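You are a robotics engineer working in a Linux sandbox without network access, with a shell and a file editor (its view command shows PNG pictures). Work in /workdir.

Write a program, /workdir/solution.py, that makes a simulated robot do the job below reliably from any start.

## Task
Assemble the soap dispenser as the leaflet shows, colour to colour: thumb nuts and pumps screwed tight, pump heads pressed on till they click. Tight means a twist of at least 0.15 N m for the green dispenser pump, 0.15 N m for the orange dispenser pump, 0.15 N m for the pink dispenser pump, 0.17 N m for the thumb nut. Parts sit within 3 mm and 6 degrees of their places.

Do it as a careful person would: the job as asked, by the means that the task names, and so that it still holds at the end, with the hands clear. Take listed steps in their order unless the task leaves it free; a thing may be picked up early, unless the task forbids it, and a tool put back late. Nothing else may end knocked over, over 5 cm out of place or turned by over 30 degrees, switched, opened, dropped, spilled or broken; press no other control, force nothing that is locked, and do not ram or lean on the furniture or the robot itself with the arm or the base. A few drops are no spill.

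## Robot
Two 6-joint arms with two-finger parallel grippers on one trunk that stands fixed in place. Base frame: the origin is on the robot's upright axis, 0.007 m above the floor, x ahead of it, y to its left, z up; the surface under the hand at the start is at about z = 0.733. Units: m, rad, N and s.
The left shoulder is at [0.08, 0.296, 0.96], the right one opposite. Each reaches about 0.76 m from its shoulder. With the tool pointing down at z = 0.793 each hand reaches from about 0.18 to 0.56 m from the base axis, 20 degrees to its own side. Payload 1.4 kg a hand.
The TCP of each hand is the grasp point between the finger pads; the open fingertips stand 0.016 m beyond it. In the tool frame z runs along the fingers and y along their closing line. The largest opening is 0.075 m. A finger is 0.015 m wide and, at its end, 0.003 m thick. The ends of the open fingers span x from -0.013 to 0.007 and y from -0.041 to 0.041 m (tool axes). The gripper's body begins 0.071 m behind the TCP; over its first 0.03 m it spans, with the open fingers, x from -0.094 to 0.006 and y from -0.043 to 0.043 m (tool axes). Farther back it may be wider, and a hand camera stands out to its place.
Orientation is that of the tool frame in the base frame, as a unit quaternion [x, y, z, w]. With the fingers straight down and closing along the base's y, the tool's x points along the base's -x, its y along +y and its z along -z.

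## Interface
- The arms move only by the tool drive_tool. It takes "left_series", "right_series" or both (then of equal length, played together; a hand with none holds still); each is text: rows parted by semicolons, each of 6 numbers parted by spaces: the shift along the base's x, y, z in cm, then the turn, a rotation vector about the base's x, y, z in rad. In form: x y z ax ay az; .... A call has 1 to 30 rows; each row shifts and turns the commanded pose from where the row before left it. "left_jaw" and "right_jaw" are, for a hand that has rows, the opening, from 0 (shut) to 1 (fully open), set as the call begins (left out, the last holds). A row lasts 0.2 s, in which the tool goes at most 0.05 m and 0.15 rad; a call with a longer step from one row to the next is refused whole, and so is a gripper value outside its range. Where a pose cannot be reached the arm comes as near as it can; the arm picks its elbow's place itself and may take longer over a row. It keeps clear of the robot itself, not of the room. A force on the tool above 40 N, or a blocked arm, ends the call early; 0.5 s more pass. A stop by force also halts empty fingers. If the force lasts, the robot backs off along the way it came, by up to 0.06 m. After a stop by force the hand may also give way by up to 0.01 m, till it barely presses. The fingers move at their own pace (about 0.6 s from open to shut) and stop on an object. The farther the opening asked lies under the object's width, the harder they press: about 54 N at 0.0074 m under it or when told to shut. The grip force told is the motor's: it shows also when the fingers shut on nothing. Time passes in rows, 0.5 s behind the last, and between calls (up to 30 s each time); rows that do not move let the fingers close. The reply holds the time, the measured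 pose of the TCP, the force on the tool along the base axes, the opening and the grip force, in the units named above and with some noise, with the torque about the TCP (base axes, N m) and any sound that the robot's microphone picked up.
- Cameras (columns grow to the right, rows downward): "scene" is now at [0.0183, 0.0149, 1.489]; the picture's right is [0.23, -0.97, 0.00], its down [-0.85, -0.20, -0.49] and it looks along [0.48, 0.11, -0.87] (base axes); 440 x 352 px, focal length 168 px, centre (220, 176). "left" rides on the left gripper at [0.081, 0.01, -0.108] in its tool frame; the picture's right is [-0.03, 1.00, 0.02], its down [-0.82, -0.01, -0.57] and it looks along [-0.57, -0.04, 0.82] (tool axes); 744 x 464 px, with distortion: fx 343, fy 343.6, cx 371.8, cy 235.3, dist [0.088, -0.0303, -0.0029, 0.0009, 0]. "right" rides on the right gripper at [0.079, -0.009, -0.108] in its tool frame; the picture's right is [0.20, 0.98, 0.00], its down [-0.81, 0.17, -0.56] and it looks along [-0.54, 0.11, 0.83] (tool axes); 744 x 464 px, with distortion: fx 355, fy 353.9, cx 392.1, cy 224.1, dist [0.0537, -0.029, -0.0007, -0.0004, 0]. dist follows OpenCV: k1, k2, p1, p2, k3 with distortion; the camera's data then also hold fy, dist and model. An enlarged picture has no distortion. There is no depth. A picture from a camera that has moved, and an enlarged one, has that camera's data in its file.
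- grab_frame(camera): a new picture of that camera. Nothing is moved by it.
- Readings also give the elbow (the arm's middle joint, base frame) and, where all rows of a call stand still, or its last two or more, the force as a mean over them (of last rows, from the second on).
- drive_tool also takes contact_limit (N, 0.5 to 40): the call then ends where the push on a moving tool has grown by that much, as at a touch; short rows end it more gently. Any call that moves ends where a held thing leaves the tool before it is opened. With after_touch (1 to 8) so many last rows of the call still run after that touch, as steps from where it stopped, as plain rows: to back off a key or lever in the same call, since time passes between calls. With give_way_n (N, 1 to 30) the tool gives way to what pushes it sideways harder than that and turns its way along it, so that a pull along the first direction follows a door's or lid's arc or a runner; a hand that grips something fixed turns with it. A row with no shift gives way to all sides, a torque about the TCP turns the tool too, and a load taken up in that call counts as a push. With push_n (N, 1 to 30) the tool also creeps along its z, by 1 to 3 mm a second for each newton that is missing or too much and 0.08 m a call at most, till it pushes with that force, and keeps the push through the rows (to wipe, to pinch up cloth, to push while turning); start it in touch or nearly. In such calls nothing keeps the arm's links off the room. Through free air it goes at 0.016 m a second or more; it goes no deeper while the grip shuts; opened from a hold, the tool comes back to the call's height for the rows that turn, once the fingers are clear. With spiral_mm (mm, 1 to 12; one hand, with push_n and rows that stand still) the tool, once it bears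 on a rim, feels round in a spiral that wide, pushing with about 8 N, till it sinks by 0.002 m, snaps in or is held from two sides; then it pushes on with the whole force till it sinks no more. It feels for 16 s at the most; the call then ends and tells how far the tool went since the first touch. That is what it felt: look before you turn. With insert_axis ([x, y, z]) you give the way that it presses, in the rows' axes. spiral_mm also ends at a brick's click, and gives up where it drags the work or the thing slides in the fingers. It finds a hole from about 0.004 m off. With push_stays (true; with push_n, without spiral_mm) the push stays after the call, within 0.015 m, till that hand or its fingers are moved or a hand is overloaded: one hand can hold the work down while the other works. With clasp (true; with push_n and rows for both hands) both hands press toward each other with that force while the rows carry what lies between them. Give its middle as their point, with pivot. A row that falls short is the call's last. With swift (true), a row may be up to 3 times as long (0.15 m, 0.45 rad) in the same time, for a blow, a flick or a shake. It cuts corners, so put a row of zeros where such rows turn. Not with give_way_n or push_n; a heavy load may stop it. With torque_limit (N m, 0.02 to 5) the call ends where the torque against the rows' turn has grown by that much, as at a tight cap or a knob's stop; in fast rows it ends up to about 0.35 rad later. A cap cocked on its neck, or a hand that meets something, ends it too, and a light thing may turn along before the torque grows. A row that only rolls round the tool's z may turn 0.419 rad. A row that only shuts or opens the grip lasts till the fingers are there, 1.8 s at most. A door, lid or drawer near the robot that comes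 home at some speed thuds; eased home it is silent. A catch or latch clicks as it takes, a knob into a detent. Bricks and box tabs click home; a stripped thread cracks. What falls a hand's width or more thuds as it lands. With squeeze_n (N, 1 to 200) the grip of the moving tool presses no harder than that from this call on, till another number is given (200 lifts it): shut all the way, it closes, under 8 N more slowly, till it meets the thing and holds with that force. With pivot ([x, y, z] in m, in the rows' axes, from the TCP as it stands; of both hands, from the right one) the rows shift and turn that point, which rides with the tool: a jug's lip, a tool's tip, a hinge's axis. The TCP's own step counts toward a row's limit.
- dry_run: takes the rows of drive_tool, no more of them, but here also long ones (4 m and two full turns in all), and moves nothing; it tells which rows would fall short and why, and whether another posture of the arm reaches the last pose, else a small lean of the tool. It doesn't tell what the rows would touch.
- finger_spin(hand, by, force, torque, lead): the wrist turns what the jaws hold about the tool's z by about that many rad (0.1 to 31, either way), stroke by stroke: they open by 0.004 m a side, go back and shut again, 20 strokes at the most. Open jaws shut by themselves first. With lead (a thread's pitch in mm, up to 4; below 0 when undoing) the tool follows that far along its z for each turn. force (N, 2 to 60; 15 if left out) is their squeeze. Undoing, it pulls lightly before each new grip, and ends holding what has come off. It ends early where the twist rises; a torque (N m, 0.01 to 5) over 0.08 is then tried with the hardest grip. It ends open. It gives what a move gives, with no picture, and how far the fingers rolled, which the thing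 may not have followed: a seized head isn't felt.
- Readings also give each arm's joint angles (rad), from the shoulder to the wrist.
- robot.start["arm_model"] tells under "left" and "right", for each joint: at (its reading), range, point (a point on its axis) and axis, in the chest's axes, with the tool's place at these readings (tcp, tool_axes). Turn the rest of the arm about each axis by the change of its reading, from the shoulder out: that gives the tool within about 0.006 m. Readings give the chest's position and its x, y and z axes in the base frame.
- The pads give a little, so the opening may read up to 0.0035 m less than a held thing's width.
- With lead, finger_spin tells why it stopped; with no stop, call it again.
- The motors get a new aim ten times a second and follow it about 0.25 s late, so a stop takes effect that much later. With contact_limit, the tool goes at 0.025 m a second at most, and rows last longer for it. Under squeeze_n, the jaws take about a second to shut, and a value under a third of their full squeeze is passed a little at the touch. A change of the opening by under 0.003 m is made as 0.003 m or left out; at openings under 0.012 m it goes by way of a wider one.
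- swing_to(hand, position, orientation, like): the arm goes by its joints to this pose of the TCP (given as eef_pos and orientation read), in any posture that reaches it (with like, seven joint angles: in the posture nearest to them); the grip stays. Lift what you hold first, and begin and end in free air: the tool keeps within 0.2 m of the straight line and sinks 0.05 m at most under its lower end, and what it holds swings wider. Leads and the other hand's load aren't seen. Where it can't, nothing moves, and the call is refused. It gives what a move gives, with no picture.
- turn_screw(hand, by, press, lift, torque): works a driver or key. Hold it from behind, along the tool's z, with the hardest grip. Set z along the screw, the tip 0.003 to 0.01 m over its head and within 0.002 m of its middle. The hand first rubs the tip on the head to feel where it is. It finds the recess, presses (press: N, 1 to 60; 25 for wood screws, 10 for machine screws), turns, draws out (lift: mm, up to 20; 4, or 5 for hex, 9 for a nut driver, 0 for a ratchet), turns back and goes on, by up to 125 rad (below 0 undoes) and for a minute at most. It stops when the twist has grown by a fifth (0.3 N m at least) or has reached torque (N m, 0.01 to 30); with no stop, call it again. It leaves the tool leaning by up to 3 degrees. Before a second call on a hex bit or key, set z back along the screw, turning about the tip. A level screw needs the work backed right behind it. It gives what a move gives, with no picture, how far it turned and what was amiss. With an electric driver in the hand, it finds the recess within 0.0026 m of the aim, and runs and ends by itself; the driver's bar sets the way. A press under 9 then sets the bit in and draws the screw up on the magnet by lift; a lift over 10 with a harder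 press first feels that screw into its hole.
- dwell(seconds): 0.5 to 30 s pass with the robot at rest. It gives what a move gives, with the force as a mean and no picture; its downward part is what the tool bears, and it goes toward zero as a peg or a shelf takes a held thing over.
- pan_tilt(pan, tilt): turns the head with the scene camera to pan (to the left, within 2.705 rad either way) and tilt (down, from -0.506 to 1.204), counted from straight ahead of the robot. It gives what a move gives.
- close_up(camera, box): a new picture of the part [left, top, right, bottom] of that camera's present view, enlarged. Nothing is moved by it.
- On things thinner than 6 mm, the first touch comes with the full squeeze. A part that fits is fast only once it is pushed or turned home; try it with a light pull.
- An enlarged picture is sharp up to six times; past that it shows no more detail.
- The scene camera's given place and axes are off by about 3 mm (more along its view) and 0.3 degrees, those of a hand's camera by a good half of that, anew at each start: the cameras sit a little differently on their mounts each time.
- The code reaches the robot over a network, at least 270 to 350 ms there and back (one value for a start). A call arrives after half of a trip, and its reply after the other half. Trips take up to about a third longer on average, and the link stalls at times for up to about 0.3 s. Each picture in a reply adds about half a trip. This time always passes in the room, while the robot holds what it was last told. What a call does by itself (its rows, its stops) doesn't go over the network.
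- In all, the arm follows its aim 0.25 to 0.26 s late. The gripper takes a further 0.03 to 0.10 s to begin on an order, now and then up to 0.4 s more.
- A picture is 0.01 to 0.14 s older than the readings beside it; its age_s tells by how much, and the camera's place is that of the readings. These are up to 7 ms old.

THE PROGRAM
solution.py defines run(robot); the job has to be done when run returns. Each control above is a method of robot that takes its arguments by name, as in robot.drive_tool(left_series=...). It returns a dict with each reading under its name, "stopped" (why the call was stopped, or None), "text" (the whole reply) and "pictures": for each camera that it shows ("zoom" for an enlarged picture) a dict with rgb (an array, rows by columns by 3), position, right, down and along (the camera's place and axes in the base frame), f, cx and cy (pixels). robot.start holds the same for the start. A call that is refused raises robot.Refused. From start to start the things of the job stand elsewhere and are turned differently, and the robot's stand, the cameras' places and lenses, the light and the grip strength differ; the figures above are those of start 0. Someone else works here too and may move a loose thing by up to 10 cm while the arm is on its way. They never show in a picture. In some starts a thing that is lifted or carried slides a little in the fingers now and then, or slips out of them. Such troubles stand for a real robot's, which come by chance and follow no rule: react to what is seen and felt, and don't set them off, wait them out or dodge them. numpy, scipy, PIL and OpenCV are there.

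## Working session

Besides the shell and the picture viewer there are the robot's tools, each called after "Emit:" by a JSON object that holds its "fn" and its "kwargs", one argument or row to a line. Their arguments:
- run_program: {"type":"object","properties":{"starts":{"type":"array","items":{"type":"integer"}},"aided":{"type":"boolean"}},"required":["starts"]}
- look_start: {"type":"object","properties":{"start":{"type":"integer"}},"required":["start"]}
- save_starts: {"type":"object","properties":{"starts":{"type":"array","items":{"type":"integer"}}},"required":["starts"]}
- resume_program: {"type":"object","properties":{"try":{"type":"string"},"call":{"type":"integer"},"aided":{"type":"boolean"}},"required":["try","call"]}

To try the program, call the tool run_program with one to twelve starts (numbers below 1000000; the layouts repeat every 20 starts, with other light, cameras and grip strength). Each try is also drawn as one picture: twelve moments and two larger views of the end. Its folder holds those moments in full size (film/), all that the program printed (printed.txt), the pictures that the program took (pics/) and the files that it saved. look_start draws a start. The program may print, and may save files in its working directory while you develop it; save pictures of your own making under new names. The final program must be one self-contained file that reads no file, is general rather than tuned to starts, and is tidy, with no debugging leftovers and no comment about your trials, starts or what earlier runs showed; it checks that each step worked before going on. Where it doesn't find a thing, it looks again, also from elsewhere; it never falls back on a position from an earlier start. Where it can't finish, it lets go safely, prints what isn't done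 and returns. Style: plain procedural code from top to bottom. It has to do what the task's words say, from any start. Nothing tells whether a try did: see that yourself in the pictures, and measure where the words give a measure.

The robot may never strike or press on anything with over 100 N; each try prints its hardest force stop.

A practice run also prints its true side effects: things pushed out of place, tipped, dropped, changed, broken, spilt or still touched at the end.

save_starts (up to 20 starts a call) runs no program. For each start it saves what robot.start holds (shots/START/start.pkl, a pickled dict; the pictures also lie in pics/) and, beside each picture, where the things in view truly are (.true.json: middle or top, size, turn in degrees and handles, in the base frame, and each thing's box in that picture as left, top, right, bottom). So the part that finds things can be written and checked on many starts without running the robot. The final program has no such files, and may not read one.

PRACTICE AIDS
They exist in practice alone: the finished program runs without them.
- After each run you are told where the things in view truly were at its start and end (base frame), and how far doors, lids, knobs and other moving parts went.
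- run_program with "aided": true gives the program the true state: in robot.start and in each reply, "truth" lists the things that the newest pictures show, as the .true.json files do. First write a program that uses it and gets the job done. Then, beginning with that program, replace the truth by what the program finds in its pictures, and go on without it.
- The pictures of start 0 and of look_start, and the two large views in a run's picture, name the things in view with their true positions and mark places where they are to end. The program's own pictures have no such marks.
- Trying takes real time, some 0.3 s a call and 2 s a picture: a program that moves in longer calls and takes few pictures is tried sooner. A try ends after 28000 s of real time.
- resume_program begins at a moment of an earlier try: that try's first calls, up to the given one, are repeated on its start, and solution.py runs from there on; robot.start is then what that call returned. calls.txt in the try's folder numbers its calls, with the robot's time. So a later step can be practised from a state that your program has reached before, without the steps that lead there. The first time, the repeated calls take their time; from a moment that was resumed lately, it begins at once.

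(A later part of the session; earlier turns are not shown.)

```bash
cd /workdir && cat src/d_arm.py
```

```text
# ---------------------------------------------------------------- where the hands truly are

# Per arm: joint offsets, sag per N m, the mount's nudge, the camera's nudge, passing joint errors. Last: the scale.
ERRORS = {"left": slice(0, 30), "right": slice(30, 60)}
PASSING = np.radians([0.06, 0.05, 0.05, 0.06, 0.06, 0.06])
ARM_DOUBT = np.r_[np.radians([0.8, 0.8, 1, 3, 2.5, 3]), np.radians([0.001, 0.03, 0.05, 0.12, 0.25, 0.001]),
                  0.012, 0.008, 0.005, np.radians([0.4, 0.4, 0.4]), [0.0018] * 3, np.radians([0.2] * 3), PASSING]
ARM_GUESS = np.r_[np.zeros(6), np.radians([0, 0.035, 0.02, 0.33, 0.45, 0]), 0, 0, 0, 0, -0.011, 0, np.zeros(12)]
PLAY = np.radians([0.13, 0.03, 0.0, 0.02, 0.10, 0.03])
FRICTION = np.array([0.005, 0.011, 0.011, 0.011, 0.011, 0.008])
STIFFNESS = np.array([80.0, 80, 80, 10, 10, 10])
FULL_OPENING = 0.075
CALIBRATION = {}
ARM = {"left": {}, "right": {}}


def weight_torques(hand, q):
    places, axes, T = chain(hand, q)
    middles = [places[..., 1:3, :].mean(-2), places[..., 2:4, :].mean(-2), places[..., 3:5, :].mean(-2), places[..., 4, :],
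               T[..., :3, 3] + T[..., :3, :3] @ [-0.04, 0, -0.09]]
    torques = np.zeros(np.shape(q))
    for link, (mass, middle) in enumerate(zip((1.3, 1.0, 0.45, 0.4, 0.75), middles), 2):
        lever = middle[..., None, :] - places[..., :link, :]
        torques[..., :link] += (np.cross(lever, -9.81 * mass * UP) * axes[..., :link, :]).sum(-1)
    return torques


def joint_errors(hand, q, x):
    e = x[ERRORS[hand]]
    return e[:6] + e[6:12] * weight_torques(hand, q) + e[24:]


def mounting(hand, x):
    return WORLD["base"] @ nudged(pose(ARM_BASE[hand]), x[ERRORS[hand]][12:18]) @ pose(-ARM_BASE[hand])


def rescaled(T, factor):
    """Poses moved away from the head camera, whose pictures leave the kit's distance open."""
    T = np.array(T)
    T[..., :3, 3] = WORLD["eye"][:3, 3] + (T[..., :3, 3] - WORLD["eye"][:3, 3]) * factor
    return T


def true_tool(hand, q, x=None):
    x = CALIBRATION["x"] if x is None else x
    return rescaled(mounting(hand, x) @ fk(hand, q + joint_errors(hand, q, x)), 1 + x[-1])


def solve(hand, T):
    """Motor angles that truly bring the tool to world poses, and their room to the limits."""
    x = CALIBRATION["x"]
    q, room = ik(hand, inv(mounting(hand, x)) @ rescaled(T, 1 / (1 + x[-1])))
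    q = q - joint_errors(hand, q, x)
    return q, np.minimum(room + 0.02, np.minimum(q - JOINT_LOW, JOINT_HIGH - q).min(-1))


def joints(hand):
    return ARM[hand]["q"] + ARM[hand]["play"]


def tool(hand):
    return true_tool(hand, joints(hand))


def true_camera(hand, x):
    mount = nudged(ARM[hand]["mount"], x[ERRORS[hand]][18:24])
    return true_tool(hand, joints(hand), x) @ pose(mount[:3, 3] * (1 + x[-1]), mount[:3, :3])


def take_readings(reply):
    for hand, arm in ARM.items():
        q = (np.delete(reply[hand + "_joint angles"], 2) - JOINT_ZERO) * JOINT_SIGN[hand]
        T = pose(reply[hand + "_eef_pos"], Rotation.from_quat(reply[hand + "_orientation"]).as_matrix())
        weights = np.array([6, 6, 6, 1, 1, 1])
        A = np.r_[jacobian(hand, q) * weights[:, None], np.eye(6)]
        q = q + np.linalg.lstsq(A, np.r_[gap(fk(hand, q), T) * weights, np.zeros(6)], rcond=None)[0]
        moved = q - arm.get("q", q)
        arm.update(q=q, moved=moved, play=np.clip(arm["play"] - moved, -PLAY, PLAY), travel=arm["travel"] + np.abs(moved),
                   opening=reply[hand + "_opening"], wrench=np.r_[reply[hand + "_ft_force"], reply[hand + "_moment"]])
        carry(hand)


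def carry(hand):
    part = ARM[hand]["held"]
    if part is not None:
        part["T"] = tool(hand) @ part["in_hand"]


def wake(robot):
    CALIBRATION.update(x=np.r_[ARM_GUESS, ARM_GUESS, 0.0], cover=np.diag(np.r_[ARM_DOUBT, ARM_DOUBT, 0.015] ** 2))
    for arm in ARM.values():
        arm.clear()
        arm.update(play=np.zeros(6), travel=np.zeros(6), held=None, lag=np.array([-FRICTION, FRICTION]), way=np.zeros(6))
    take_readings(robot.start)
    for hand, arm in ARM.items():
        arm.update(aim=arm["q"], jaw=FULL_OPENING, frame=robot.start["pictures"][hand]["rgb"].shape[1::-1],
                   lens=view_of(robot.start["pictures"][hand]))
        arm["mount"] = inv(fk(hand, arm["q"])) @ arm["lens"]["T"]


def hide_own_hand(view, hand):
    half, T = ARM[hand]["opening"] / 2 - 0.0015, tool(hand)
    finger = np.array([[8, 0, 18], [-6, 0, 18], [8, 6, 18], [-6, 6, 18], [8, 0, -70], [-70, 0, -42], [-96, 0, -70],
                       [8, 33, -45], [8, 33, -70], [-96, 33, -45]]) / 1000 + [0, half, 0]
    palm = np.array([[x, y, z] for x in (8, -96) for y in (-60, 60) for z in (-57, -85)]) / 1000
    for corners in (finger, finger * [1, -1, 1], palm):
        hull = cv2.convexHull(np.clip(project(view, apply(T, corners))[0], -2e4, 2e4).astype(np.int32))
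        cv2.fillConvexPoly(view["hidden"], hull, 1)


def zoom_box(frame, middle, zoom):
    half = np.array(frame) / zoom / 2
    middle = np.clip(middle, half, frame - half)
    return [float(v) for v in np.r_[middle - half, middle + half]]


def hand_picture(robot, hand, at=None, zoom=1.0):
    arm, T = ARM[hand], true_camera(hand, CALIBRATION["x"])
    middle = np.zeros(2) if at is None else project(dict(arm["lens"], T=T), at)[0]
    reply = robot.close_up(camera=hand, box=zoom_box(arm["frame"], middle, zoom))
    view = view_of(reply["pictures"]["zoom"])
    view["T"] = T
    hide_own_hand(view, hand)
    return view


def locate_hand(robot, hand, doubtful=None):
    """Take a picture, find the hand camera's true pose from it and improve the arm's calibration."""
    arm, x, cover = ARM[hand], CALIBRATION["x"], CALIBRATION["cover"]
    passing = np.arange(len(x))[ERRORS[hand]][24:]
    kept = np.ones(len(x))
    kept[passing] = np.exp(-arm["travel"] / 0.15 - 0.02)
    x, cover = x * kept, cover * np.outer(kept, kept)
    cover[passing, passing] += (1 - kept[passing] ** 2) * PASSING ** 2
    CALIBRATION.update(x=x, cover=cover)
    arm["travel"] = np.zeros(6)
    carry(hand)
    view = hand_picture(robot, hand)
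    expected = view["T"]
    J = np.zeros((6, len(x)))
    for i in np.r_[ERRORS[hand], len(x) - 1]:
        J[:, i] = gap(expected, true_camera(hand, x + 1e-5 * np.eye(len(x))[i])) / 1e-5
    prior = 1.5 * J @ cover @ J.T + spread(0.001, 0.25) ** 2
    steady = [i for i, b in enumerate(bodies()) if b is not doubtful and b is not arm["held"] and b["landmark"]]
    fit = align([view], bodies(), steady, [view], expected[:3, 3], np.linalg.cholesky(prior))
    view["located"] = fit["count"] > 60 and fit["found"] > 0.42 and fit["far"] < 6
    trace("locate", hand, fit, gap(expected, view["T"]))
    if view["located"]:
        known = np.linalg.inv(fit["cover"])
        gained = known - np.linalg.inv(prior)
        blunt = np.linalg.inv(np.eye(6) + gained @ spread(0.00012, 0.03) ** 2)
        cover = np.linalg.inv(np.linalg.inv(cover) + J.T @ blunt @ gained @ J)
        CALIBRATION.update(x=x + cover @ J.T @ blunt @ known @ gap(expected, view["T"]), cover=(cover + cover.T) / 2)
    view["T"] = true_camera(hand, CALIBRATION["x"])
    carry(hand)
    return view


# ---------------------------------------------------------------- keeping clear

def finger_balls():
    balls = []
    for z in (14.5, 10, 4, -3, -12, -22, -35, -52):
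        radius = min(2.5 + 0.27 * (16 - z) + 0.0022 * (16 - z) ** 2, 28) / 2
        back = np.interp(-z, (-16, 0, 20, 37, 50), (-4, -19, -35, -55, -95)) + radius
        balls += [[x, radius, z, radius] for x in np.linspace(back, 6.5 - radius, 4)]
    return np.array(balls) / 1000


FINGER_BALLS = finger_balls()
PALM_BALLS = np.array([[x, y, -73, 15] for x in (-81, -57, -32, -8) for y in (-30, 0, 30)] + [[-82, 0, -95, 18]]
                      + [[-44, 0, z, 32] for z in (-100, -125, -150, -172)]) / 1000


def hand_balls(hand, opening):
    """Balls (x, y, z, radius) that fill the hand and its camera, in the tool frame."""
    mount = ARM[hand]["mount"]
    case = mount[:3, 3] - 0.02 * mount[:3, 2]
    stalk = np.c_[np.linspace([-0.01, 0, case[2]], case, 8), [0.007] * 7 + [0.019]]
    finger = FINGER_BALLS + [0, opening / 2, 0, 0]
    return np.r_[finger, finger * [1, -1, 1, 1], PALM_BALLS, stalk]


def part_balls(part):
    """Balls that fill a part, in its own frame."""
    balls = []
    for kind, _, *numbers in part["shape"]:
        middle, half = np.array(numbers[:3]), np.array(numbers[3:6])
        radius = min(half.min(), 0.012)
        if kind != HOLE and radius > 0.001:
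            counts = np.ceil(half / max(radius, 0.007) - 0.01).astype(int)
            grid = np.meshgrid(*[np.linspace(radius - h, h - radius, n) for h, n in zip(half, counts)])
            balls += [[*(middle + p), radius] for p in np.stack(grid, -1).reshape(-1, 3)]
    return np.array(balls)


def arm_balls(hand, q, opening, load=None):
    """World places (batch, ball, 3) and radii of the balls that fill an arm and its load."""
    own = hand_balls(hand, opening)
    if load is not None:
        extra = part_balls(load)
        own = np.r_[own, np.c_[apply(load["in_hand"], extra[:, :3]), extra[:, 3]]]
    x = CALIBRATION["x"]
    places, axes, T = chain(hand, q + joint_errors(hand, q, x))
    limbs = [places[:, 4] + 0.055 * axes[:, 4], places[:, 3:5].mean(1) + 0.03 * axes[:, 4]]
    limbs += [places[:, 3] + (places[:, 2] - places[:, 3]) * t for t in np.linspace(0, 1, 6)]
    points = np.concatenate([own[:, :3] @ T[:, :3, :3].transpose(0, 2, 1) + T[:, None, :3, 3], np.stack(limbs, 1)], 1)
    eye = WORLD["eye"][:3, 3]
    return eye + (apply(mounting(hand, x), points) - eye) * (1 + x[-1]), np.r_[own[:, 3], 0.042, 0.042, [0.05] * 6]


def furniture():
    """Coarse solids of the board's fittings, the desk, the walls, the leaflet and the robot's own deck."""
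    rows = [box(ANY, span(0, 289), (-204, 94), (-40, 0)), box(ANY, span(0, 148), span(0, 41), (0, FLOOR_Z)),
            box(ANY, span(0, 93), span(0, 23), (0, 23.5)), box(ANY, (200, 240), (-170, 60), (0, RACK_Z))]
    rows += [rod(ANY, x, -160, (0, 7), 3.1) for x in (-120, -60, 0)]
    for s in (-1, 1):
        rows += [rod(ANY, s * POST_X, 0, (0, SHOULDER_Z), 6), rod(ANY, s * POST_X, 0, (0, STUD_Z), 3),
                 box(ANY, span(s * 97, 2.6), (-117, -73), (0, 12))]
    room = np.array([box(ANY, (-0.7, 0.7), (-0.24, 0.7), (-0.3, kit(DESK_Z))), box(ANY, (-1.2, -0.57), (-0.02, 1), (-1, 2)),
                     box(ANY, (-1.2, -0.61), (-0.12, 1), (-1, 2)), box(ANY, (0.58, 1), (-0.3, 1), (-1, 2)),
                     box(ANY, (0.42, 1), (0.02, 1), (-1, 2))])
    deck = np.array([box(ANY, (-0.2, 0.125), (-0.42, 0.42), (0.85, 0.905)), rod(ANY, 0, 0, (0, 1.6), 0.07)]
                    + [rod(ANY, *ARM_BASE[h][:2], (0.9, 1.0), 0.065) for h in HANDS])
    return [{"T": np.eye(4), "shape": solids(rows)}, {"T": np.eye(4), "shape": room},
            {"T": WORLD["base"], "shape": deck}, WORLD["leaflet"]]


def distances(things, points, radii, enough=0.03):
    """The least gap between each set of balls and the things, counted up to enough."""
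    flat = points.reshape(-1, 3).astype(np.float32)
    radii = np.broadcast_to(radii, points.shape[:-1]).ravel().astype(np.float32)
    least = np.full(len(flat), enough, np.float32)
    for thing in things:
        shape = thing["shape"][(thing["shape"][:, 0] != HOLE) & (thing["shape"][:, 5:7].min(1) > 0.001)].astype(np.float32)
        T = thing["T"].astype(np.float32)
        x, y, z = T[:3, :3].T @ (flat - T[:3, 3]).T
        low, high = (shape[:, 2:5] - shape[:, 5:8]).min(0), (shape[:, 2:5] + shape[:, 5:8]).max(0)
        beyond = np.maximum.reduce([low[0] - x, x - high[0], low[1] - y, y - high[1], z - high[2]])
        near = np.flatnonzero(beyond < radii + enough)
        x, y, z, found = x[near], y[near], z[near], np.inf
        for kind, _, cx, cy, cz, hx, hy, hz, _ in shape:
            a, b = (np.abs(x - cx) - hx, np.abs(y - cy) - hy) if kind == BOX else (np.hypot(x - cx, y - cy) - hx, -1)
            c = np.abs(z - cz) - hz
            outside = np.sqrt(np.maximum(a, 0) ** 2 + np.maximum(b, 0) ** 2 + np.maximum(c, 0) ** 2)
            found = np.minimum(found, outside + np.minimum(np.maximum(np.maximum(a, b), c), 0))
        least[near] = np.minimum(least[near], found - radii[near])
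    return least.reshape(points.shape[:-1]).min(-1)


def obstacles(*ignored):
    return furniture() + [p for p in bodies()[1:] if not any(p is other for other in ignored)]


def other_hand(hand):
    return HANDS[hand == "left"]


def clearance(hand, q, things):
    """Free room round the arm and its load at each set of joint angles, the other arm included."""
    arm, other = ARM[hand], other_hand(hand)
    points, radii = arm_balls(hand, q, max(arm["opening"], arm["jaw"]), arm["held"])
    theirs, their_radii = arm_balls(other, joints(other)[None], ARM[other]["opening"])
    between = np.linalg.norm(points[:, ::-3, None] - theirs[0, ::-3], axis=-1) - radii[::-3, None] - their_radii[::-3]
    return np.minimum(distances(things, points, radii), between.min((1, 2)) - 0.02)


LEVERS = np.array([0.55, 0.55, 0.4, 0.25, 0.2, 0.15])


def find_route(hand, goal):
    """Joint waypoints to the goal that keep clear of everything, or None."""
    start, things = joints(hand), obstacles(ARM[hand]["held"])
    ends = clearance(hand, np.array([start, goal]), things) - 0.002

    def length(a, b):
        return np.linalg.norm((a - b) * LEVERS, axis=-1)

    def free(a, b):
        q = np.linspace(a, b, int(length(a, b) / 0.012) + 2)
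        wanted = np.minimum(np.minimum(ends[0] + 0.12 * length(q, start), ends[1] + 0.12 * length(q, goal)), 0.02)
        return (clearance(hand, q, things) >= wanted).all()

    def raised(q):
        T = true_tool(hand, q)
        inward = unit((apply(WORLD["base"], ARM_BASE[hand]) - T[:3, 3]) * [1, 1, 0])
        found, room = solve(hand, np.array([shifted(T, UP * up + inward * back) for up in (0.04, 0.08, 0.13, 0.19)
                                            for back in (0, 0.04, 0.09)]))
        return [p for p in found[room > 0.03] if free(q, p)]

    if free(start, goal):
        return [goal]
    outs, ins = [start] + raised(start), [goal] + raised(goal)
    pairs = sorted(((a, b) for a in outs for b in ins), key=lambda p: length(start, p[0]) + length(*p) + length(p[1], goal))
    for a, b in pairs[:25] + pairs[25::4]:
        if free(a, b):
            return [a, b, goal]
    rng = np.random.default_rng(1)
    for attempt in range(150):
        a, b = outs[rng.integers(len(outs))], ins[rng.integers(len(ins))]
        via = a + (b - a) * rng.uniform(size=6)
        via[1:4] += (np.array([0.1, 0.0, 1.1]) - via[1:4]) * rng.uniform(0.2, 1) + rng.normal(size=3) * attempt / 500
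        via = np.clip(via, JOINT_LOW + 0.05, JOINT_HIGH - 0.05)
        if free(a, via) and free(via, b):
            return [a, via, b, goal]
    return None


# ---------------------------------------------------------------- moving

def drive(robot, hand, aims, jaw=None, **options):
    """Send the motors through these joint aims, a row or more for each. False if the robot stopped early."""
    arm, rows = ARM[hand], []
    for aim in aims:
        aim = np.clip(aim, np.maximum(JOINT_LOW, [-9, -9, -1.2, -9, -9, -9]) + 0.005, JOINT_HIGH - 0.005)
        count = 1
        while True:
            poses = fk(hand, np.linspace(arm["aim"], aim, count + 1))
            steps = np.array([gap(a, b) for a, b in zip(poses, poses[1:])])
            excess = max(np.linalg.norm(steps[:, :3], axis=1).max() / 0.035, np.linalg.norm(steps[:, 3:], axis=1).max() / 0.145,
                         np.abs(aim - arm["aim"]).max() / count / 0.2)
            if excess <= 1:
                break
            count = max(count + 1, int(count * excess))
        rows += ["%.4f %.4f %.4f %.6f %.6f %.6f" % (*(s[:3] * 100), *s[3:]) for s in steps]
        arm["aim"] = aim
    if jaw is not None:
        arm["jaw"] = float(np.clip(jaw, 0, FULL_OPENING))
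        options[hand + "_jaw"] = arm["jaw"] / FULL_OPENING
    for first in range(0, len(rows), 30):
        reply = robot.drive_tool(**{hand + "_series": ";".join(rows[first:first + 30])}, **options)
        take_readings(reply)
        arm["said"] = reply["text"]
        trace("drive", hand, reply)
        if reply["stopped"]:
            arm.update(aim=arm["q"], way=np.zeros(6))
            return False
    return True


def lead(hand, way):
    """How far the aim has to run ahead of each joint that is to move this way."""
    return np.where(way > 0, ARM[hand]["lag"][1] + PLAY, ARM[hand]["lag"][0] - PLAY)


def led(hand, path):
    """Aims that take the joints along a path in spite of their friction and play."""
    arm, aims = ARM[hand], []
    last, ahead = joints(hand), np.clip(arm["aim"] - joints(hand), lead(hand, -np.ones(6)), lead(hand, np.ones(6)))
    for q in path:
        moves = np.abs(q - last) * LEVERS > 0.0002
        arm["way"] = np.where(moves, np.sign(q - last), arm["way"])
        ahead, last = np.where(moves, lead(hand, q - last), ahead), np.where(moves, q, last)
        aims.append(last + ahead)
    return aims


def learn_lag(hand):
    arm = ARM[hand]
    for side, moved in enumerate((arm["moved"] < -0.0008, arm["moved"] > 0.0008)):
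        moved &= arm["way"] * arm["moved"] > 0
        arm["lag"][side, moved] += 0.7 * (np.clip(arm["aim"] - arm["q"], -0.04, 0.04) - arm["lag"][side])[moved]


def settle(robot, hand, T, tolerance=0.0005, point=None):
    """Ease the tool to a pose close by; the miss is judged at a world point that rides with it."""
    arm = ARM[hand]
    goal = solve(hand, T)[0]
    point = T[:3, 3] if point is None else point
    for attempt in range(8):
        now = tool(hand)
        miss = np.linalg.norm(apply(now @ inv(T), point) - point) + 0.02 * np.linalg.norm(gap(now, T)[3:])
        if miss < tolerance * (1 + attempt / 8):
            break
        error = goal - joints(hand)
        moves = np.abs(error) * LEVERS > tolerance / 3
        onward = arm["way"] * error > 0
        aim = np.where(onward, arm["aim"] + error, goal + lead(hand, error) - 0.25 * np.sign(error) * FRICTION)
        arm["way"] = np.where(moves, np.sign(error), arm["way"])
        drive(robot, hand, [np.where(moves, aim, arm["aim"])])
        learn_lag(hand)
    trace("settle", hand, attempt, miss)


def straight(A, B, step):
    d = gap(A, B)
    count = int(max(np.linalg.norm(d[:3]) / step, np.linalg.norm(d[3:]) / 0.1)) + 1
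    return np.array([nudged(A, d * (i + 1) / count) for i in range(count)])


def slide(robot, hand, T, step=0.008, jaw=None):
    """Move the tool in a straight line, or as far along it as the arm reaches."""
    path, room = solve(hand, straight(tool(hand), T, step))
    path = path[np.minimum.accumulate(room) > -0.1]
    return len(path) > 0 and drive(robot, hand, led(hand, path), jaw)


def travel(robot, hand, goal):
    """Take the arm to these joint angles through free air."""
    route = find_route(hand, goal)
    if route is None:
        return False
    for q in route:
        if np.abs(q - joints(hand)).max() > 0.004:
            ease = min(0.5, 0.008 / np.linalg.norm((q - joints(hand)) * LEVERS))
            path = [joints(hand) + (q - joints(hand)) * t for t in (ease, 1 - ease, 1)]
            if not drive(robot, hand, led(hand, path)):
                return False
    return True


def set_jaw(robot, hand, opening, **options):
    drive(robot, hand, [ARM[hand]["aim"]], opening, **options)


def strain(hand, q, force=(0, 0, 0), torque=(0, 0, 0)):
    """How far the aims have to lie beyond the joints for the tool to exert this world force and torque."""
    R = WORLD["base"][:3, :3]
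    return jacobian(hand, q).T @ np.r_[R.T @ force, R.T @ torque] / STIFFNESS


def park(robot, hand):
    """Fold an arm back to its own side, out of the head camera's and the other arm's way."""
    side = 1 if hand == "left" else -1
    q = np.array([[side * turn, -0.3, 0.4, 1.3, 0, 0] for turn in np.arange(0.7, -0.2, -0.1)])
    room = distances(obstacles(ARM[hand]["held"]), *arm_balls(hand, q, FULL_OPENING), 0.06)
    goal = q[np.argmax(room >= room.max() - 0.003)]
    return np.abs(goal - joints(hand)).max() < 0.15 or travel(robot, hand, goal)


def calibrate(robot, hand):
    """Look at the holder from several postures till the arm's errors are known."""
    rng = np.random.default_rng(2)
    n = 1500
    q = rng.uniform([-1.2, -0.3, -0.7, 0.2, -0.8, -1.8], [1.2, 1.0, 0.8, 1.45, 0.8, 1.8], (n, 6))
    camera = true_tool(hand, q) @ ARM[hand]["mount"]
    sight = np.einsum("nji,nj->ni", camera[:, :3, :3], [0, -0.04, 0] - camera[:, :3, 3])
    q = q[(np.abs(sight[:, 0]) < 0.5 * sight[:, 2]) & (np.abs(sight[:, 1] / sight[:, 2] + 0.2) < 0.25) & (sight[:, 2] < 0.45)]
    q = q[distances(obstacles(), *arm_balls(hand, q, FULL_OPENING), 0.06) > 0.055]
    q = q[(true_tool(hand, q)[:, 2, 3] > 0.16) & (clearance(hand, q, []) > 0.025)]
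    visited = [joints(hand)]
    located = 0
    while located < 5 and len(visited) < 10 and len(q):
        visited.append(q[np.linalg.norm(q[:, None] - np.array(visited), axis=2).min(1).argmax()])
        if travel(robot, hand, visited[-1]):
            located += locate_hand(robot, hand)["located"]
    return located >= 3
```

```bash
cd /workdir && cat exp/dev1.py exp/e3.py; cat tools/lay.py tools/ld.py tools/dv.py tools/mont.py; ls runs; ls runs/008_start0
```

```text
import pickle, time
LOG=[];T0=time.time();TR=open('trace.txt','w') if __name__!='dv' else None
STD=('clock','left_','right_','chest','head pan','left joints allow','right joints allow')
def fm(a,n=1): return np.array2string(np.round(np.asarray(a,float),n),separator=' ',suppress_small=True,max_line_width=300).replace('  ',' ').replace('  ',' ')
def fg(d): return fm(d[:3]*1000)+fm(np.degrees(d[3:]))
def trace(what,*a):
    if TR is None: return
    if what=='drive':
        h,r=a;A=ARM[h];LOG.append((h,A['aim'],A['q'],A['wrench'],r['clock']))
        x=[l for l in r['text'].split('\n') if not l.startswith(STD)]
        if not x: return
        s='SAID '+' | '.join(x)
    elif what=='locate': s='locate %s n=%d found=%.2f far=%.1f %s'%(a[0],a[1]['count'],a[1]['found'],a[1]['far'],fg(a[2]))
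    elif what=='settle': s='settle %s %d %.2f'%(a[0],a[1],a[2]*1000)
    else: s=what+' '+' '.join(fm(x,2) if isinstance(x,(np.ndarray,float)) else str(x) for x in a)
    TR.write('%d %.0f/%.0f %s\n'%(ROB['n'],ROB['clock'],time.time()-T0,s));TR.flush()
ROB={'n':0,'clock':0,'truth':{}}
class Spy:
    def __init__(s,r): s.r=r;s.start=r.start;s.Refused=r.Refused
    def __getattr__(s,k):
        def f(**kw):
            ROB['n']+=1;r=getattr(s.r,k)(**kw);ROB['clock']=r.get('clock',ROB['clock'])
            if r.get('truth'): ROB['truth']=r['truth']
            return r
        return f
def truth_of(part):
    """true middle (world mm), yaw, tilt"""
    L=[t for t in ROB['truth'] if t['name'].split()[-1]==part['kind'] and (part['paint'] not in COLOURS or t['name'].startswith(COLOURS[part['paint']]))]
    if not L: return 'no truth'
    t=min(L,key=lambda t:np.linalg.norm(apply(WORLD['true'],t['centre'])-part['T'][:3,3]))
    return 'TRUE %s yaw %.0f tilt %d'%(fm(apply(WORLD['true'],t['centre'])*1000),np.degrees(wrap(np.radians(t['yaw'])+np.arctan2(WORLD['true'][1,0],WORLD['true'][0,0]))),t['tilt'])
def world_from_truth(robot):
    L=robot.start['truth'];tr={t['name']:t for t in L}
    b=tr['dispenser board'];hd=tr['dispenser holder']
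    M=inv(pose(hd['centre'][:2]+[hd['foot_top_z'][0]],rot(UP*np.radians(b['yaw']))))
    WORLD.update(size=b['size'][0]/.578,base=M,true=M,eye=M@view_of(robot.start['pictures']['scene'])['T'])
    WORLD['board']=dict(T=np.eye(4),shape=board_shape((GREEN,ORANGE,PINK)),landmark=True)
    WORLD['leaflet']=dict(T=pose([0,.14,-.012],rot([-.5,0,0])),shape=np.array([box(ANY,(-.35,.35),(0,.1),(0,.3))]))
    for t in L:
        kind=t['name'].split()[-1]
        if kind not in('bottle','bar','nut','pump','head'): continue
        T=pose(t['centre'][:2]+[t['foot_top_z'][0]+(kit(43.7) if kind=='pump' else 0)],rot(UP*np.radians(t['yaw'])))
        if kind=='head': T=T@pose(kit([0,8.5,0]))
        paint={v:k for k,v in COLOURS.items()}.get(t['name'].split()[0],ANY)
        WORLD['parts'].append(dict(kind=kind,paint=paint,T=M@T,name=t['name'],shape=part_shape(kind,paint),landmark=False))
def save_state(tag):
    pickle.dump((WORLD,ARM,CALIBRATION,ROB['n']),open('state_%s.pkl'%tag,'wb'));pickle.dump(LOG,open('log.pkl','wb'));trace('STATE',tag)
def load_state(f):
    W,A,C,n=pickle.load(open(f,'rb'));WORLD.update(W);ARM.update(A);CALIBRATION.update(C);ROB['n']=n

def get(name): return [p for p in WORLD['parts'] if p['name']==name][0]
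def measure(robot,hand,part,zc,root,zoom):
    v=locate_hand(robot,hand,part);c=apply(part['T'],kit([0,0,zc]));V=[v]
    if zoom>1: V.append(hand_picture(robot,hand,c,zoom))
    T0=part['T'];r=align(V,bodies(),[index_of(part)],[part],c,root)
    trace('measure',part['name'],r['count'],r['found'],fg(gap(T0,part['T'])),'sd',fg(np.sqrt(np.diag(r['cover']))),'at',fm(apply(part['T'],kit([0,0,zc]))*1e3),truth_of(part))
    if ARM[hand]['held'] is part: part['in_hand']=inv(tool(hand))@part['T'];trace('in hand',fm(part['in_hand'][:3,3]*1e3),fm(np.degrees(part['in_hand'][:3,2])))
def pick(robot,hand,part,G,zc,width,zoom,lift=.05):
    T=part['T']@G
    set_jaw(robot,hand,width+.025)
    assert travel(robot,hand,solve(hand,shifted(T,UP*.045))[0])
    P0=part['T'];measure(robot,hand,part,zc,spread([.002,.002,.0003],[.1,.1,2 if part['kind'] in('bar','head','bottle') else .01]),zoom)
    T=part['T']@G
    slide(robot,hand,shifted(T,UP*.02));slide(robot,hand,T,.005);trace('slid',fg(gap(T,tool(hand))));settle(robot,hand,T)
    set_jaw(robot,hand,0);trace('opening',ARM[hand]['opening']*1000,width*1000,fg(gap(T,tool(hand))))
    part['in_hand']=inv(tool(hand))@part['T'];ARM[hand]['held']=part
    slide(robot,hand,shifted(T,UP*lift))
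    measure(robot,hand,part,zc,spread(.002,3),zoom)
def over(robot,hand,part,P,zc,zoom):
    assert travel(robot,hand,solve(hand,shifted(P,UP*.01)@inv(part['in_hand']))[0])
    for i in range(2):
        measure(robot,hand,part,zc,spread(.001,1.5),zoom)
        settle(robot,hand,P@inv(part['in_hand']),point=P[:3,3])
def show(hand,part,P,tag):
    A=ARM[hand];trace(tag,fg(gap(P,part['T'])),'F',fm(A['wrench'][:3]),fm(A['wrench'][3:],2),'dq',fm((A['aim']-A['q'])*1e3,0),'tau',fm(jacobian(hand,A['q']).T@A['wrench'],2),'open %.1f'%(A['opening']*1e3))
def release(robot,hand,part,width):
    ARM[hand]['held']=None;set_jaw(robot,hand,width+.015);slide(robot,hand,shifted(tool(hand),UP*.04))
def run(robot):
    robot=Spy(robot);world_from_truth(robot);wake(robot)
    park(robot,'left')
    for h in HANDS[::-1]:
        calibrate(robot,h);x=CALIBRATION['x'];sd=np.sqrt(np.diag(CALIBRATION['cover']))
        trace('cal',fm(np.degrees(x[ERRORS[h]][:6])),fm(x[ERRORS[h]][18:21]*1e3),fm(sd[ERRORS[h]][18:21]*1e3),x[-1]*100,sd[-1]*100)
        if h=='right': park(robot,h)
    h='left'
    for i,c in ((1,'pink'),(0,'orange'),(-1,'green'))[::-1]:
        part=get(c+' dispenser bottle');best=None
        for fl in (0,np.pi):
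            P=pose(kit([i*66,0,3.5]))@spin(fl)
            Gs=np.array([pose(kit([0,0,92]),tool_axes(a,l))@pose([0,0,-.006]) for a in np.arange(0,6.28,.2) for l in np.arange(0,.8,.1)])
            q1,r1=solve(h,part['T']@Gs);q2,r2=solve(h,shifted(P,UP*.04)@Gs)
            s=np.minimum(np.minimum(r1,r2),.4)+np.minimum(*[distances(obstacles(part),*arm_balls(h,q,.05)) for q in(q1,q2)])*30-Gs[:,2,2]*.2
            if best is None or s.max()>best[0]: best=(s.max(),Gs[s.argmax()],P)
        _,G,P=best
        pick(robot,h,part,G,50,.02,1)
        over(robot,h,part,shifted(P,UP*.026),50,1)
        for z in (.016,.006,0): slide(robot,h,shifted(P,UP*z)@inv(part['in_hand']),.003);show(h,part,P,'down')
        q=ARM[h]['aim']
        for F in ((4,8,12,20,8,0) if i==1 else (4,0)): drive(robot,h,[q+strain(h,q,-UP*F)]*3);show(h,part,P,'push %d'%F)
        release(robot,h,part,.02);measure(robot,h,part,50,spread(.002,2),1)
    save_state('bottles')
import json, numpy as np, pickle
def layout(s):
    T={}
    for c in ['scene','left','right']:
        for t in json.load(open(f'/workdir/shots/{s}/pics/000_{c}.true.json'))['things']:
            T[(t['name'],tuple(t['centre']))]=t
    return list(T.values())
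def start(s): return pickle.load(open(f'/workdir/shots/{s}/start.pkl','rb'))
import pickle,sys,numpy as np,cv2
sys.path.insert(0,'/workdir');sys.path.insert(0,'/workdir/tools')
from mont import mont
from lay import *
np.set_printoptions(precision=4,suppress=True,linewidth=160)
def load(r): return pickle.load(open(f'/workdir/runs/{r}/log.pkl','rb'))
from ld import *
import glob,time
from ortho import trueB
exec(''.join(open(f).read() for f in sorted(glob.glob('/workdir/src/*.py'))))
def undist(p):
    if 'dist' in p and p.get('dist') is not None and np.any(p['dist']):
        K=np.array([[p['f'],0,p['cx']-.5],[0,p['fy'],p['cy']-.5],[0,0,1]]);K2=K.copy();K2[1,1]=p['f']
        m=cv2.initUndistortRectifyMap(K,np.array(p['dist']),None,K2,p['rgb'].shape[1::-1],cv2.CV_32FC1)
        p=dict(p);p['rgb']=cv2.remap(p['rgb'],*m,cv2.INTER_CUBIC,borderMode=cv2.BORDER_REPLICATE)
    return p
def draw(view,bodies,wanted=None,s=2,crop=None):
    im=cv2.resize((255*(view['rgb']/255.)**.7).astype(np.uint8),None,fx=s,fy=s,interpolation=cv2.INTER_CUBIC)
    e=expected_edges(view,bodies,range(len(bodies)) if wanted is None else wanted,5)
    if len(e['owner']):
        uv=project(view,placed(e,bodies))[0]
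        o,w=candidates(*profiles(view,e,uv,6));ok=(w/(1+o**2)**2).max(1)>.08
        for u,k in zip(uv,ok): cv2.circle(im,tuple(np.round(((u+.5)*s-.5)*16).astype(int).tolist()),10,(0,255,255) if k else (255,0,0),-1,cv2.LINE_AA,4)
    if crop is not None:
        u=project(view,crop[0])[0]*s; im=cv2.getRectSubPix(im,(crop[1],crop[1]),(float(round(u[0]))+.5,float(round(u[1]))+.5))
    return im
def true_bodies(s,B=None):
    B0,k=trueB(s);M=np.eye(4) if B is None else B@inv(B0)
    out=[dict(kind='board',paint=(GREEN,ORANGE,PINK),T=M@B0,name='board')]
    for t in layout(s%20):
        kind=t['name'].split()[-1]
        if kind not in('bottle','bar','nut','pump','head') or t['tilt']>5: continue
        z=t['foot_top_z'][0]+(G['Pl']*k/1000 if kind=='pump' else 0)
        T=pose(t['centre'][:2]+[z],rot(UP*np.radians(t['yaw'])))
        if kind=='head': T=T@pose([0,(G['Hl']-G['Hr'])*k/2000,0])
        out.append(dict(kind=kind,paint=COLOURS.get(t['name'].split()[0],ANY),T=M@T,name=t['name']))
    for b in out: b['shape']=shape_of(b['kind'],b['paint'],k)
    return out,k
import sys
from PIL import Image, ImageDraw
def mont(files,out,cols=2,scale=1.0):
    ims=[Image.open(f).convert('RGB') if isinstance(f,str) else Image.fromarray(f) for f in files]
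    ims=[i.resize((int(i.width*scale),int(i.height*scale)),Image.LANCZOS) for i in ims]
    w=max(i.width for i in ims);h=max(i.height for i in ims)
    W=Image.new('RGB',(w*cols,h*((len(ims)+cols-1)//cols)))
    for k,i in enumerate(ims):
        if isinstance(files[k],str): ImageDraw.Draw(i).text((2,2),files[k].split('/')[-1],fill=(255,255,0))
        W.paste(i,(w*(k%cols),h*(k//cols)))
    W.save(out)
if __name__=='__main__':
    mont(sys.argv[4:],sys.argv[1],int(sys.argv[2]),float(sys.argv[3]))
002_start0
003_start0
005_start0
006_start0
006_start14
006_start18
006_start2
007_start18
007_start2
008_start0
calls.txt
film
film.png
log.pkl
pics
printed.txt
solution.py
state_bottles.pkl
trace.txt
```

```bash
cd /workdir && cat runs/008_start0/trace.txt | cut -c1-260 | tail -70; cat runs/008_start0/printed.txt | tail -5; tail -5 runs/008_start0/calls.txt | cut -c1-200
```

```text
34 75/52 opening 19.2 20. [-0.5 0.3 0.5][0.2 0.3 0.3]
36 77/56 locate left n=1408 found=0.74 far=0.5 [-0.3 -0.1 -0.4][-0.1 0. -0. ]
36 77/56 measure green dispenser bottle 222 0.56 [ 0.3 1.3 -0. ][ 0.1 -0.1 0.5] sd [0.3 0.2 0.9][0.2 0.3 0.4] at [-101.3 65.6 96.7] TRUE [-101. 65.9 97. ] yaw -6 tilt 0
36 77/56 in hand [ -1.3 -0.5 100.5] [ 0.2 0.4 -57.3]
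39 82/61 locate left n=1450 found=0.68 far=0.6 [-0.4 -0.3 0.1][-0.1 -0.1 0. ]
39 82/61 measure green dispenser bottle 222 0.56 [-0.4 -0.3 0. ][-0.1 0.2 -0.3] sd [0.2 0.2 0.6][0.2 0.3 0.3] at [-68.2 -0.8 91.7] TRUE [-68.1 -0.9 92. ] yaw -1 tilt 0
39 82/61 in hand [ -0.9 -0.4 100.5] [ -0. 0.2 -57.3]
45 88/68 settle left 6 0.52
46 88/69 locate left n=1476 found=0.66 far=0.6 [-0.2 -0.1 -0.4][-0. 0.1 0.1]
46 88/69 measure green dispenser bottle 220 0.56 [-0.1 0.1 -0. ][ 0.1 0.1 -0. ] sd [0.2 0.2 0.6][0.2 0.3 0.3] at [-67.6 -0.2 80.5] TRUE [-67.4 -0.3 81. ] yaw 0 tilt 0
46 88/69 in hand [ -1. -0.2 100.6] [ -0. 0.1 -57.3]
46 88/69 settle left 0 0.48
47 91/71 down [ 0.3 -0. 19.2][0. 0.1 0.2] F [ 0.3 -0.6 1. ] [0.06 0.02 0. ] dq [ 5. 13. 10. -13. -9. 8.] tau [-0.16 -0.34 -0.3 -0.03 -0.06 -0.03] open 19.2
48 93/73 down [-0.2 -0.2 8.1][0. 0.1 0.2] F [ 0.9 -1. 0.3] [ 0.04 0.08 -0.01] dq [ 5. 14. 4. -8. -9. 8.] tau [-0.23 -0.13 -0.34 -0.17 -0.11 -0.05] open 19.2
49 94/75 down [0.7 0.2 2.8][-0. 0.2 0.2] F [-0.5 0.3 0.2] [ 0.05 -0.01 0.02] dq [ 5. 9. 14. -16. -8. 8.] tau [ 0.05 -0. 0.15 0.15 0.07 -0. ] open 19.2
50 96/78 push 4 [-0.4 -0.3 -0.2][-0. 0.2 0.2] F [ 0.4 -1.3 5. ] [-0.01 0.04 0.01] dq [ 4. 25. 12. -23. 1. 7.] tau [-0.37 -1.74 -1.17 0.08 -0.34 -0.07] open 19.2
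51 97/81 push 0 [-0.6 -0.3 -0.1][-0. 0.2 0.1] F [-0.1 -1.1 3. ] [-0.03 -0.02 -0.01] dq [ 5. 9. 3. -6. -8. 6.] tau [-0.39 -1.07 -0.68 0.05 -0.28 -0.03] open 19.2
54 100/85 locate left n=1415 found=0.69 far=0.4 [ 0.1 -0. -0.3][-0. -0.1 -0. ]
54 100/85 measure green dispenser bottle 202 0.71 [ 0.1 -0.1 1.1][-0.2 -0.2 -0. ] sd [0.2 0.2 0.8][0.3 0.4 0.4] at [-67.9 -0.2 55.7] TRUE [-67.4 -0.3 55. ] yaw 0 tilt 0
57 105/89 locate left n=201 found=0.83 far=0.7 [ 0. -0.3 0.5][-0.1 -0. -0.1]
57 105/89 measure orange dispenser bottle 235 0.73 [ 0.1 -1.2 -0.1][0. 0. 0.9] sd [0.1 0.2 0.3][0.1 0.1 0.4] at [-263.4 32.1 51. ] TRUE [-263.5 33.3 51. ] yaw 150 tilt 0
59 109/91 slid [ 1.4 -0.7 2.4][-0.5 0.1 -0.2]
65 115/96 settle left 6 0.29
66 116/97 opening 18.8 20. [0.1 0.3 0.6][ 0.4 -0.1 -0.1]
68 119/101 locate left n=179 found=0.83 far=0.6 [0.2 0.4 0.5][ 0. -0.1 0. ]
68 119/101 measure orange dispenser bottle 234 0.67 [ 0.6 0.2 -0.1][ 0.3 -0.2 -0.1] sd [0.1 0.3 0.6][0.3 0.2 0.3] at [-262. 33.4 101.5] TRUE [-262. 34.6 102. ] yaw 150 tilt 0
68 119/101 in hand [19.6 -0.1 98.7] [-11.5 0.1 -56.1]
72 127/114 locate left n=1105 found=0.71 far=0.8 [-0.7 0. -0.1][0.1 0.1 0.1]
72 127/114 measure orange dispenser bottle 233 0.6 [-0. 0.1 -0.2][ 0.2 -0.1 -0.1] sd [0.2 0.3 0.6][0.3 0.3 0.3] at [ 0.4 1.5 92.2] TRUE [ 0.1 1.4 92. ] yaw 0 tilt 0
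72 127/114 in hand [19.8 -0.1 98.8] [-11.6 -0.1 -56.1]
80 136/126 settle left 7 2.81
81 136/127 locate left n=1120 found=0.72 far=0.4 [ 0. -0.4 0.2][ 0. -0. -0.1]
81 136/127 measure orange dispenser bottle 235 0.59 [-0. 0.1 -0. ][ 0.1 0. -0.1] sd [0.2 0.3 0.6][0.3 0.3 0.3] at [ 1.5 0.5 81.3] TRUE [ 1.4 -0.1 81. ] yaw -1 tilt 0
81 136/127 in hand [19.8 -0.1 98.8] [-11.7 -0.1 -56.1]
89 145/139 settle left 7 1.33
90 147/141 down [ 0.5 0.9 18.3][ 0.1 -0.2 0. ] F [-1.2 0.4 0.8] [-0.02 0.03 0.02] dq [ 2. 12. 5. -8. 5. 1.] tau [-0.04 -0.19 0.2 0.33 -0.05 -0.08] open 18.8
91 149/144 down [1. 1. 9.8][ 0.1 -0.1 0. ] F [-0.8 0.1 0.7] [0.06 0.04 0.02] dq [ 2. 11. 13. -16. -9. 1.] tau [-0.08 -0.15 0.13 0.25 -0. -0.07] open 18.8
92 151/148 down [0.6 0.9 3.7][ 0.1 -0.1 0. ] F [ 0.5 -0.6 0.9] [ 0.04 0.03 -0.02] dq [ 1. 12. 12. -16. -9. 1.] tau [-0.17 -0.4 -0.39 -0.13 -0.03 0.03] open 18.8
93 152/153 push 4 [-0.8 0.5 0.5][0. 0.2 0. ] F [ 2.7 -1. 6.7] [ 0.04 -0.06 0.01] dq [ 1. 28. 18. -13. -10. 2.] tau [ 0.09 -3.07 -2.53 -0.71 0.13 0.11] open 18.8
94 154/157 push 0 [-0.6 0.6 0.8][0. 0.2 0.1] F [-0.4 -0.5 2.8] [ 0. -0.11 -0.01] dq [ 2. 7. 8. -12. -9. 3.] tau [-0.27 -1.22 -0.72 -0.05 -0.05 0.01] open 18.8
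97 157/161 locate left n=1117 found=0.69 far=0.6 [-0.1 -0.5 -0.2][-0. 0.1 -0. ]
97 157/161 measure orange dispenser bottle 206 0.66 [-0.3 -0.1 -0.3][ 0.3 0.1 -0.2] sd [0.3 0.3 0.8][0.4 0.4 0.4] at [-0.6 0.2 55.1] TRUE [-0.8 -0.7 55. ] yaw -1 tilt 0
100 162/165 locate left n=902 found=0.67 far=0.3 [-0.2 0. 0.2][-0. 0. 0.1]
100 162/165 measure pink dispenser bottle 239 0.52 [ 0. -0.8 -0. ][-0. -0. -0.5] sd [0.2 0.2 0.3][0.1 0.1 0.6] at [-186.2 -149.4 51.1] TRUE [-186.2 -148.6 51. ] yaw 96 tilt 0
102 166/167 slid [1.2 2.2 2.1][-0. -0. 0.2]
105 169/169 settle left 3 0.56
106 170/171 opening 19.2 20. [ 0.2 -0.1 -0.1][ 0.2 -0.1 -0.1]
108 172/175 locate left n=875 found=0.66 far=0.5 [-0.2 0.1 0.4][-0. 0.1 0. ]
108 172/175 measure pink dispenser bottle 238 0.42 [ 0.5 -0.2 -0.1][ 0.1 -0.1 0.9] sd [0.3 0.6 0.9][0.4 0.4 0.4] at [-187.3 -148.2 99.3] TRUE [-187.5 -147.1 100. ] yaw 96 tilt 0
108 172/175 in hand [27.4 -0.2 96. ] [-16.8 0. -54.8]
111 178/184 locate left n=553 found=0.73 far=0.7 [-0.1 -0.1 -0.7][-0. 0.1 -0. ]
111 178/184 measure pink dispenser bottle 229 0.62 [ 0.3 -0.3 -0. ][-0.3 -0.1 -0.2] sd [0.3 0.2 0.5][0.2 0.4 0.3] at [65.4 -0.1 85.6] TRUE [65.2 -0.3 85. ] yaw -180 tilt 1
111 178/184 in hand [27.3 -0.6 96.1] [-16.9 0.3 -54.8]
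119 188/194 settle left 7 1.65
120 188/195 locate left n=565 found=0.72 far=0.5 [ 0.1 -0.2 0.1][-0. -0.1 0.1]
120 188/195 measure pink dispenser bottle 229 0.61 [-0.1 0.1 -0.1][ 0. 0.2 -0.1] sd [0.3 0.2 0.5][0.2 0.4 0.3] at [67. -0.3 79. ] TRUE [66.6 -0.4 79. ] yaw -180 tilt 0
120 188/195 in hand [27.4 -0.5 96.1] [-17. 0.2 -54.7]
121 189/197 settle left 1 0.23
122 191/198 down [ 1.9 0.5 22.7][ 0.1 -0.2 -0. ] F [ 2.6 -1.3 1.3] [ 0.02 0.04 -0.02] dq [ 5. -19. 35. -35. -5. -3.] tau [-0.02 -0.82 -1.08 -0.69 -0. -0.02] open 19.2
123 193/202 down [0.8 0.1 9.9][ 0.1 -0.2 0. ] F [1.2 0.3 1.9] [0.02 0.06 0. ] dq [ 4. 11. 14. -19. -2. -2.] tau [ 0.39 -0.92 -0.71 -0.21 0.13 0.02] open 19.2
124 195/205 down [0.4 0. 3.8][ 0.1 -0.2 0. ] F [-0.4 -0.5 1.7] [ 0.04 -0.01 0. ] dq [ 4. 12. 12. -19. -4. -2.] tau [-0.31 -0.77 -0.41 0. -0.07 -0.01] open 19.2
125 196/208 push 4 [-0.9 -0.4 -0.3][-0. 0.1 0.1] F [1.5 0.5 4.9] [-0.09 0.02 0.04] dq [ 4. 30. 19. -5. -4. -1.] tau [ 0.58 -2.43 -1.66 -0.39 0.11 -0.04] open 19.2
126 197/212 push 8 [-1.3 -0.3 -1.1][-0.1 0.2 0.1] F [-2.3 0.9 8. ] [-0.1 0.01 0.02] dq [ 3. 52. 32. 3. -1. -1.] tau [-0.09 -3.49 -1.48 0.41 -0.13 -0.02] open 19.2
127 199/216 push 12 [-1.8 -0.3 -1.6][-0.1 0.3 0.2] F [-3.1 2. 12. ] [-0.03 -0.11 0.01] dq [ 3. 74. 47. 9. -2. -0.] tau [ 0.21 -5.29 -2.27 0.55 0.09 0.06] open 19.2
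128 200/220 push 20 [-2.8 -0.5 -3.1][-0.2 0.5 0.2] F [ 0.5 -0.1 21.9] [-0.1 -0.01 0.03] dq [ 4. 119. 70. 28. -1. -0.] tau [ 0.1 -10.3 -6.04 -0.58 -0.06 -0.06] open 19.2
129 202/224 push 8 [-1.3 -0.5 -1.4][-0.2 0.2 0.1] F [ 0.3 0. 10.4] [-0.04 -0.12 -0.01] dq [ 3. 52. 33. 3. 0. -1.] tau [ 0.06 -5.01 -2.99 -0.4 0.03 0. ] open 19.2
130 203/228 push 0 [-0.4 -0.3 -0.4][-0.1 0. 0.1] F [-0.7 0.6 2.9] [ 0.01 -0.02 -0.03] dq [ 4. 6. 8. -13. -1. -1.] tau [ 0.08 -1.27 -0.54 0.14 0.05 0.05] open 19.2
133 207/231 locate left n=604 found=0.80 far=0.7 [-0.5 -0.2 0.1][-0.1 0. -0.1]
133 207/232 measure pink dispenser bottle 203 0.65 [ 0.3 -0.3 0.6][-0. -0.3 -0.6] sd [0.4 0.2 0.7][0.3 0.6 0.4] at [67.1 -0.4 54.9] TRUE [66.6 -0.4 55. ] yaw -180 tilt 0
133 207/232 STATE bottles
129 201.9 s drive_tool
130 203.4 s drive_tool
131 204.6 s drive_tool
132 206.7 s drive_tool
133 207.0 s close_up
```

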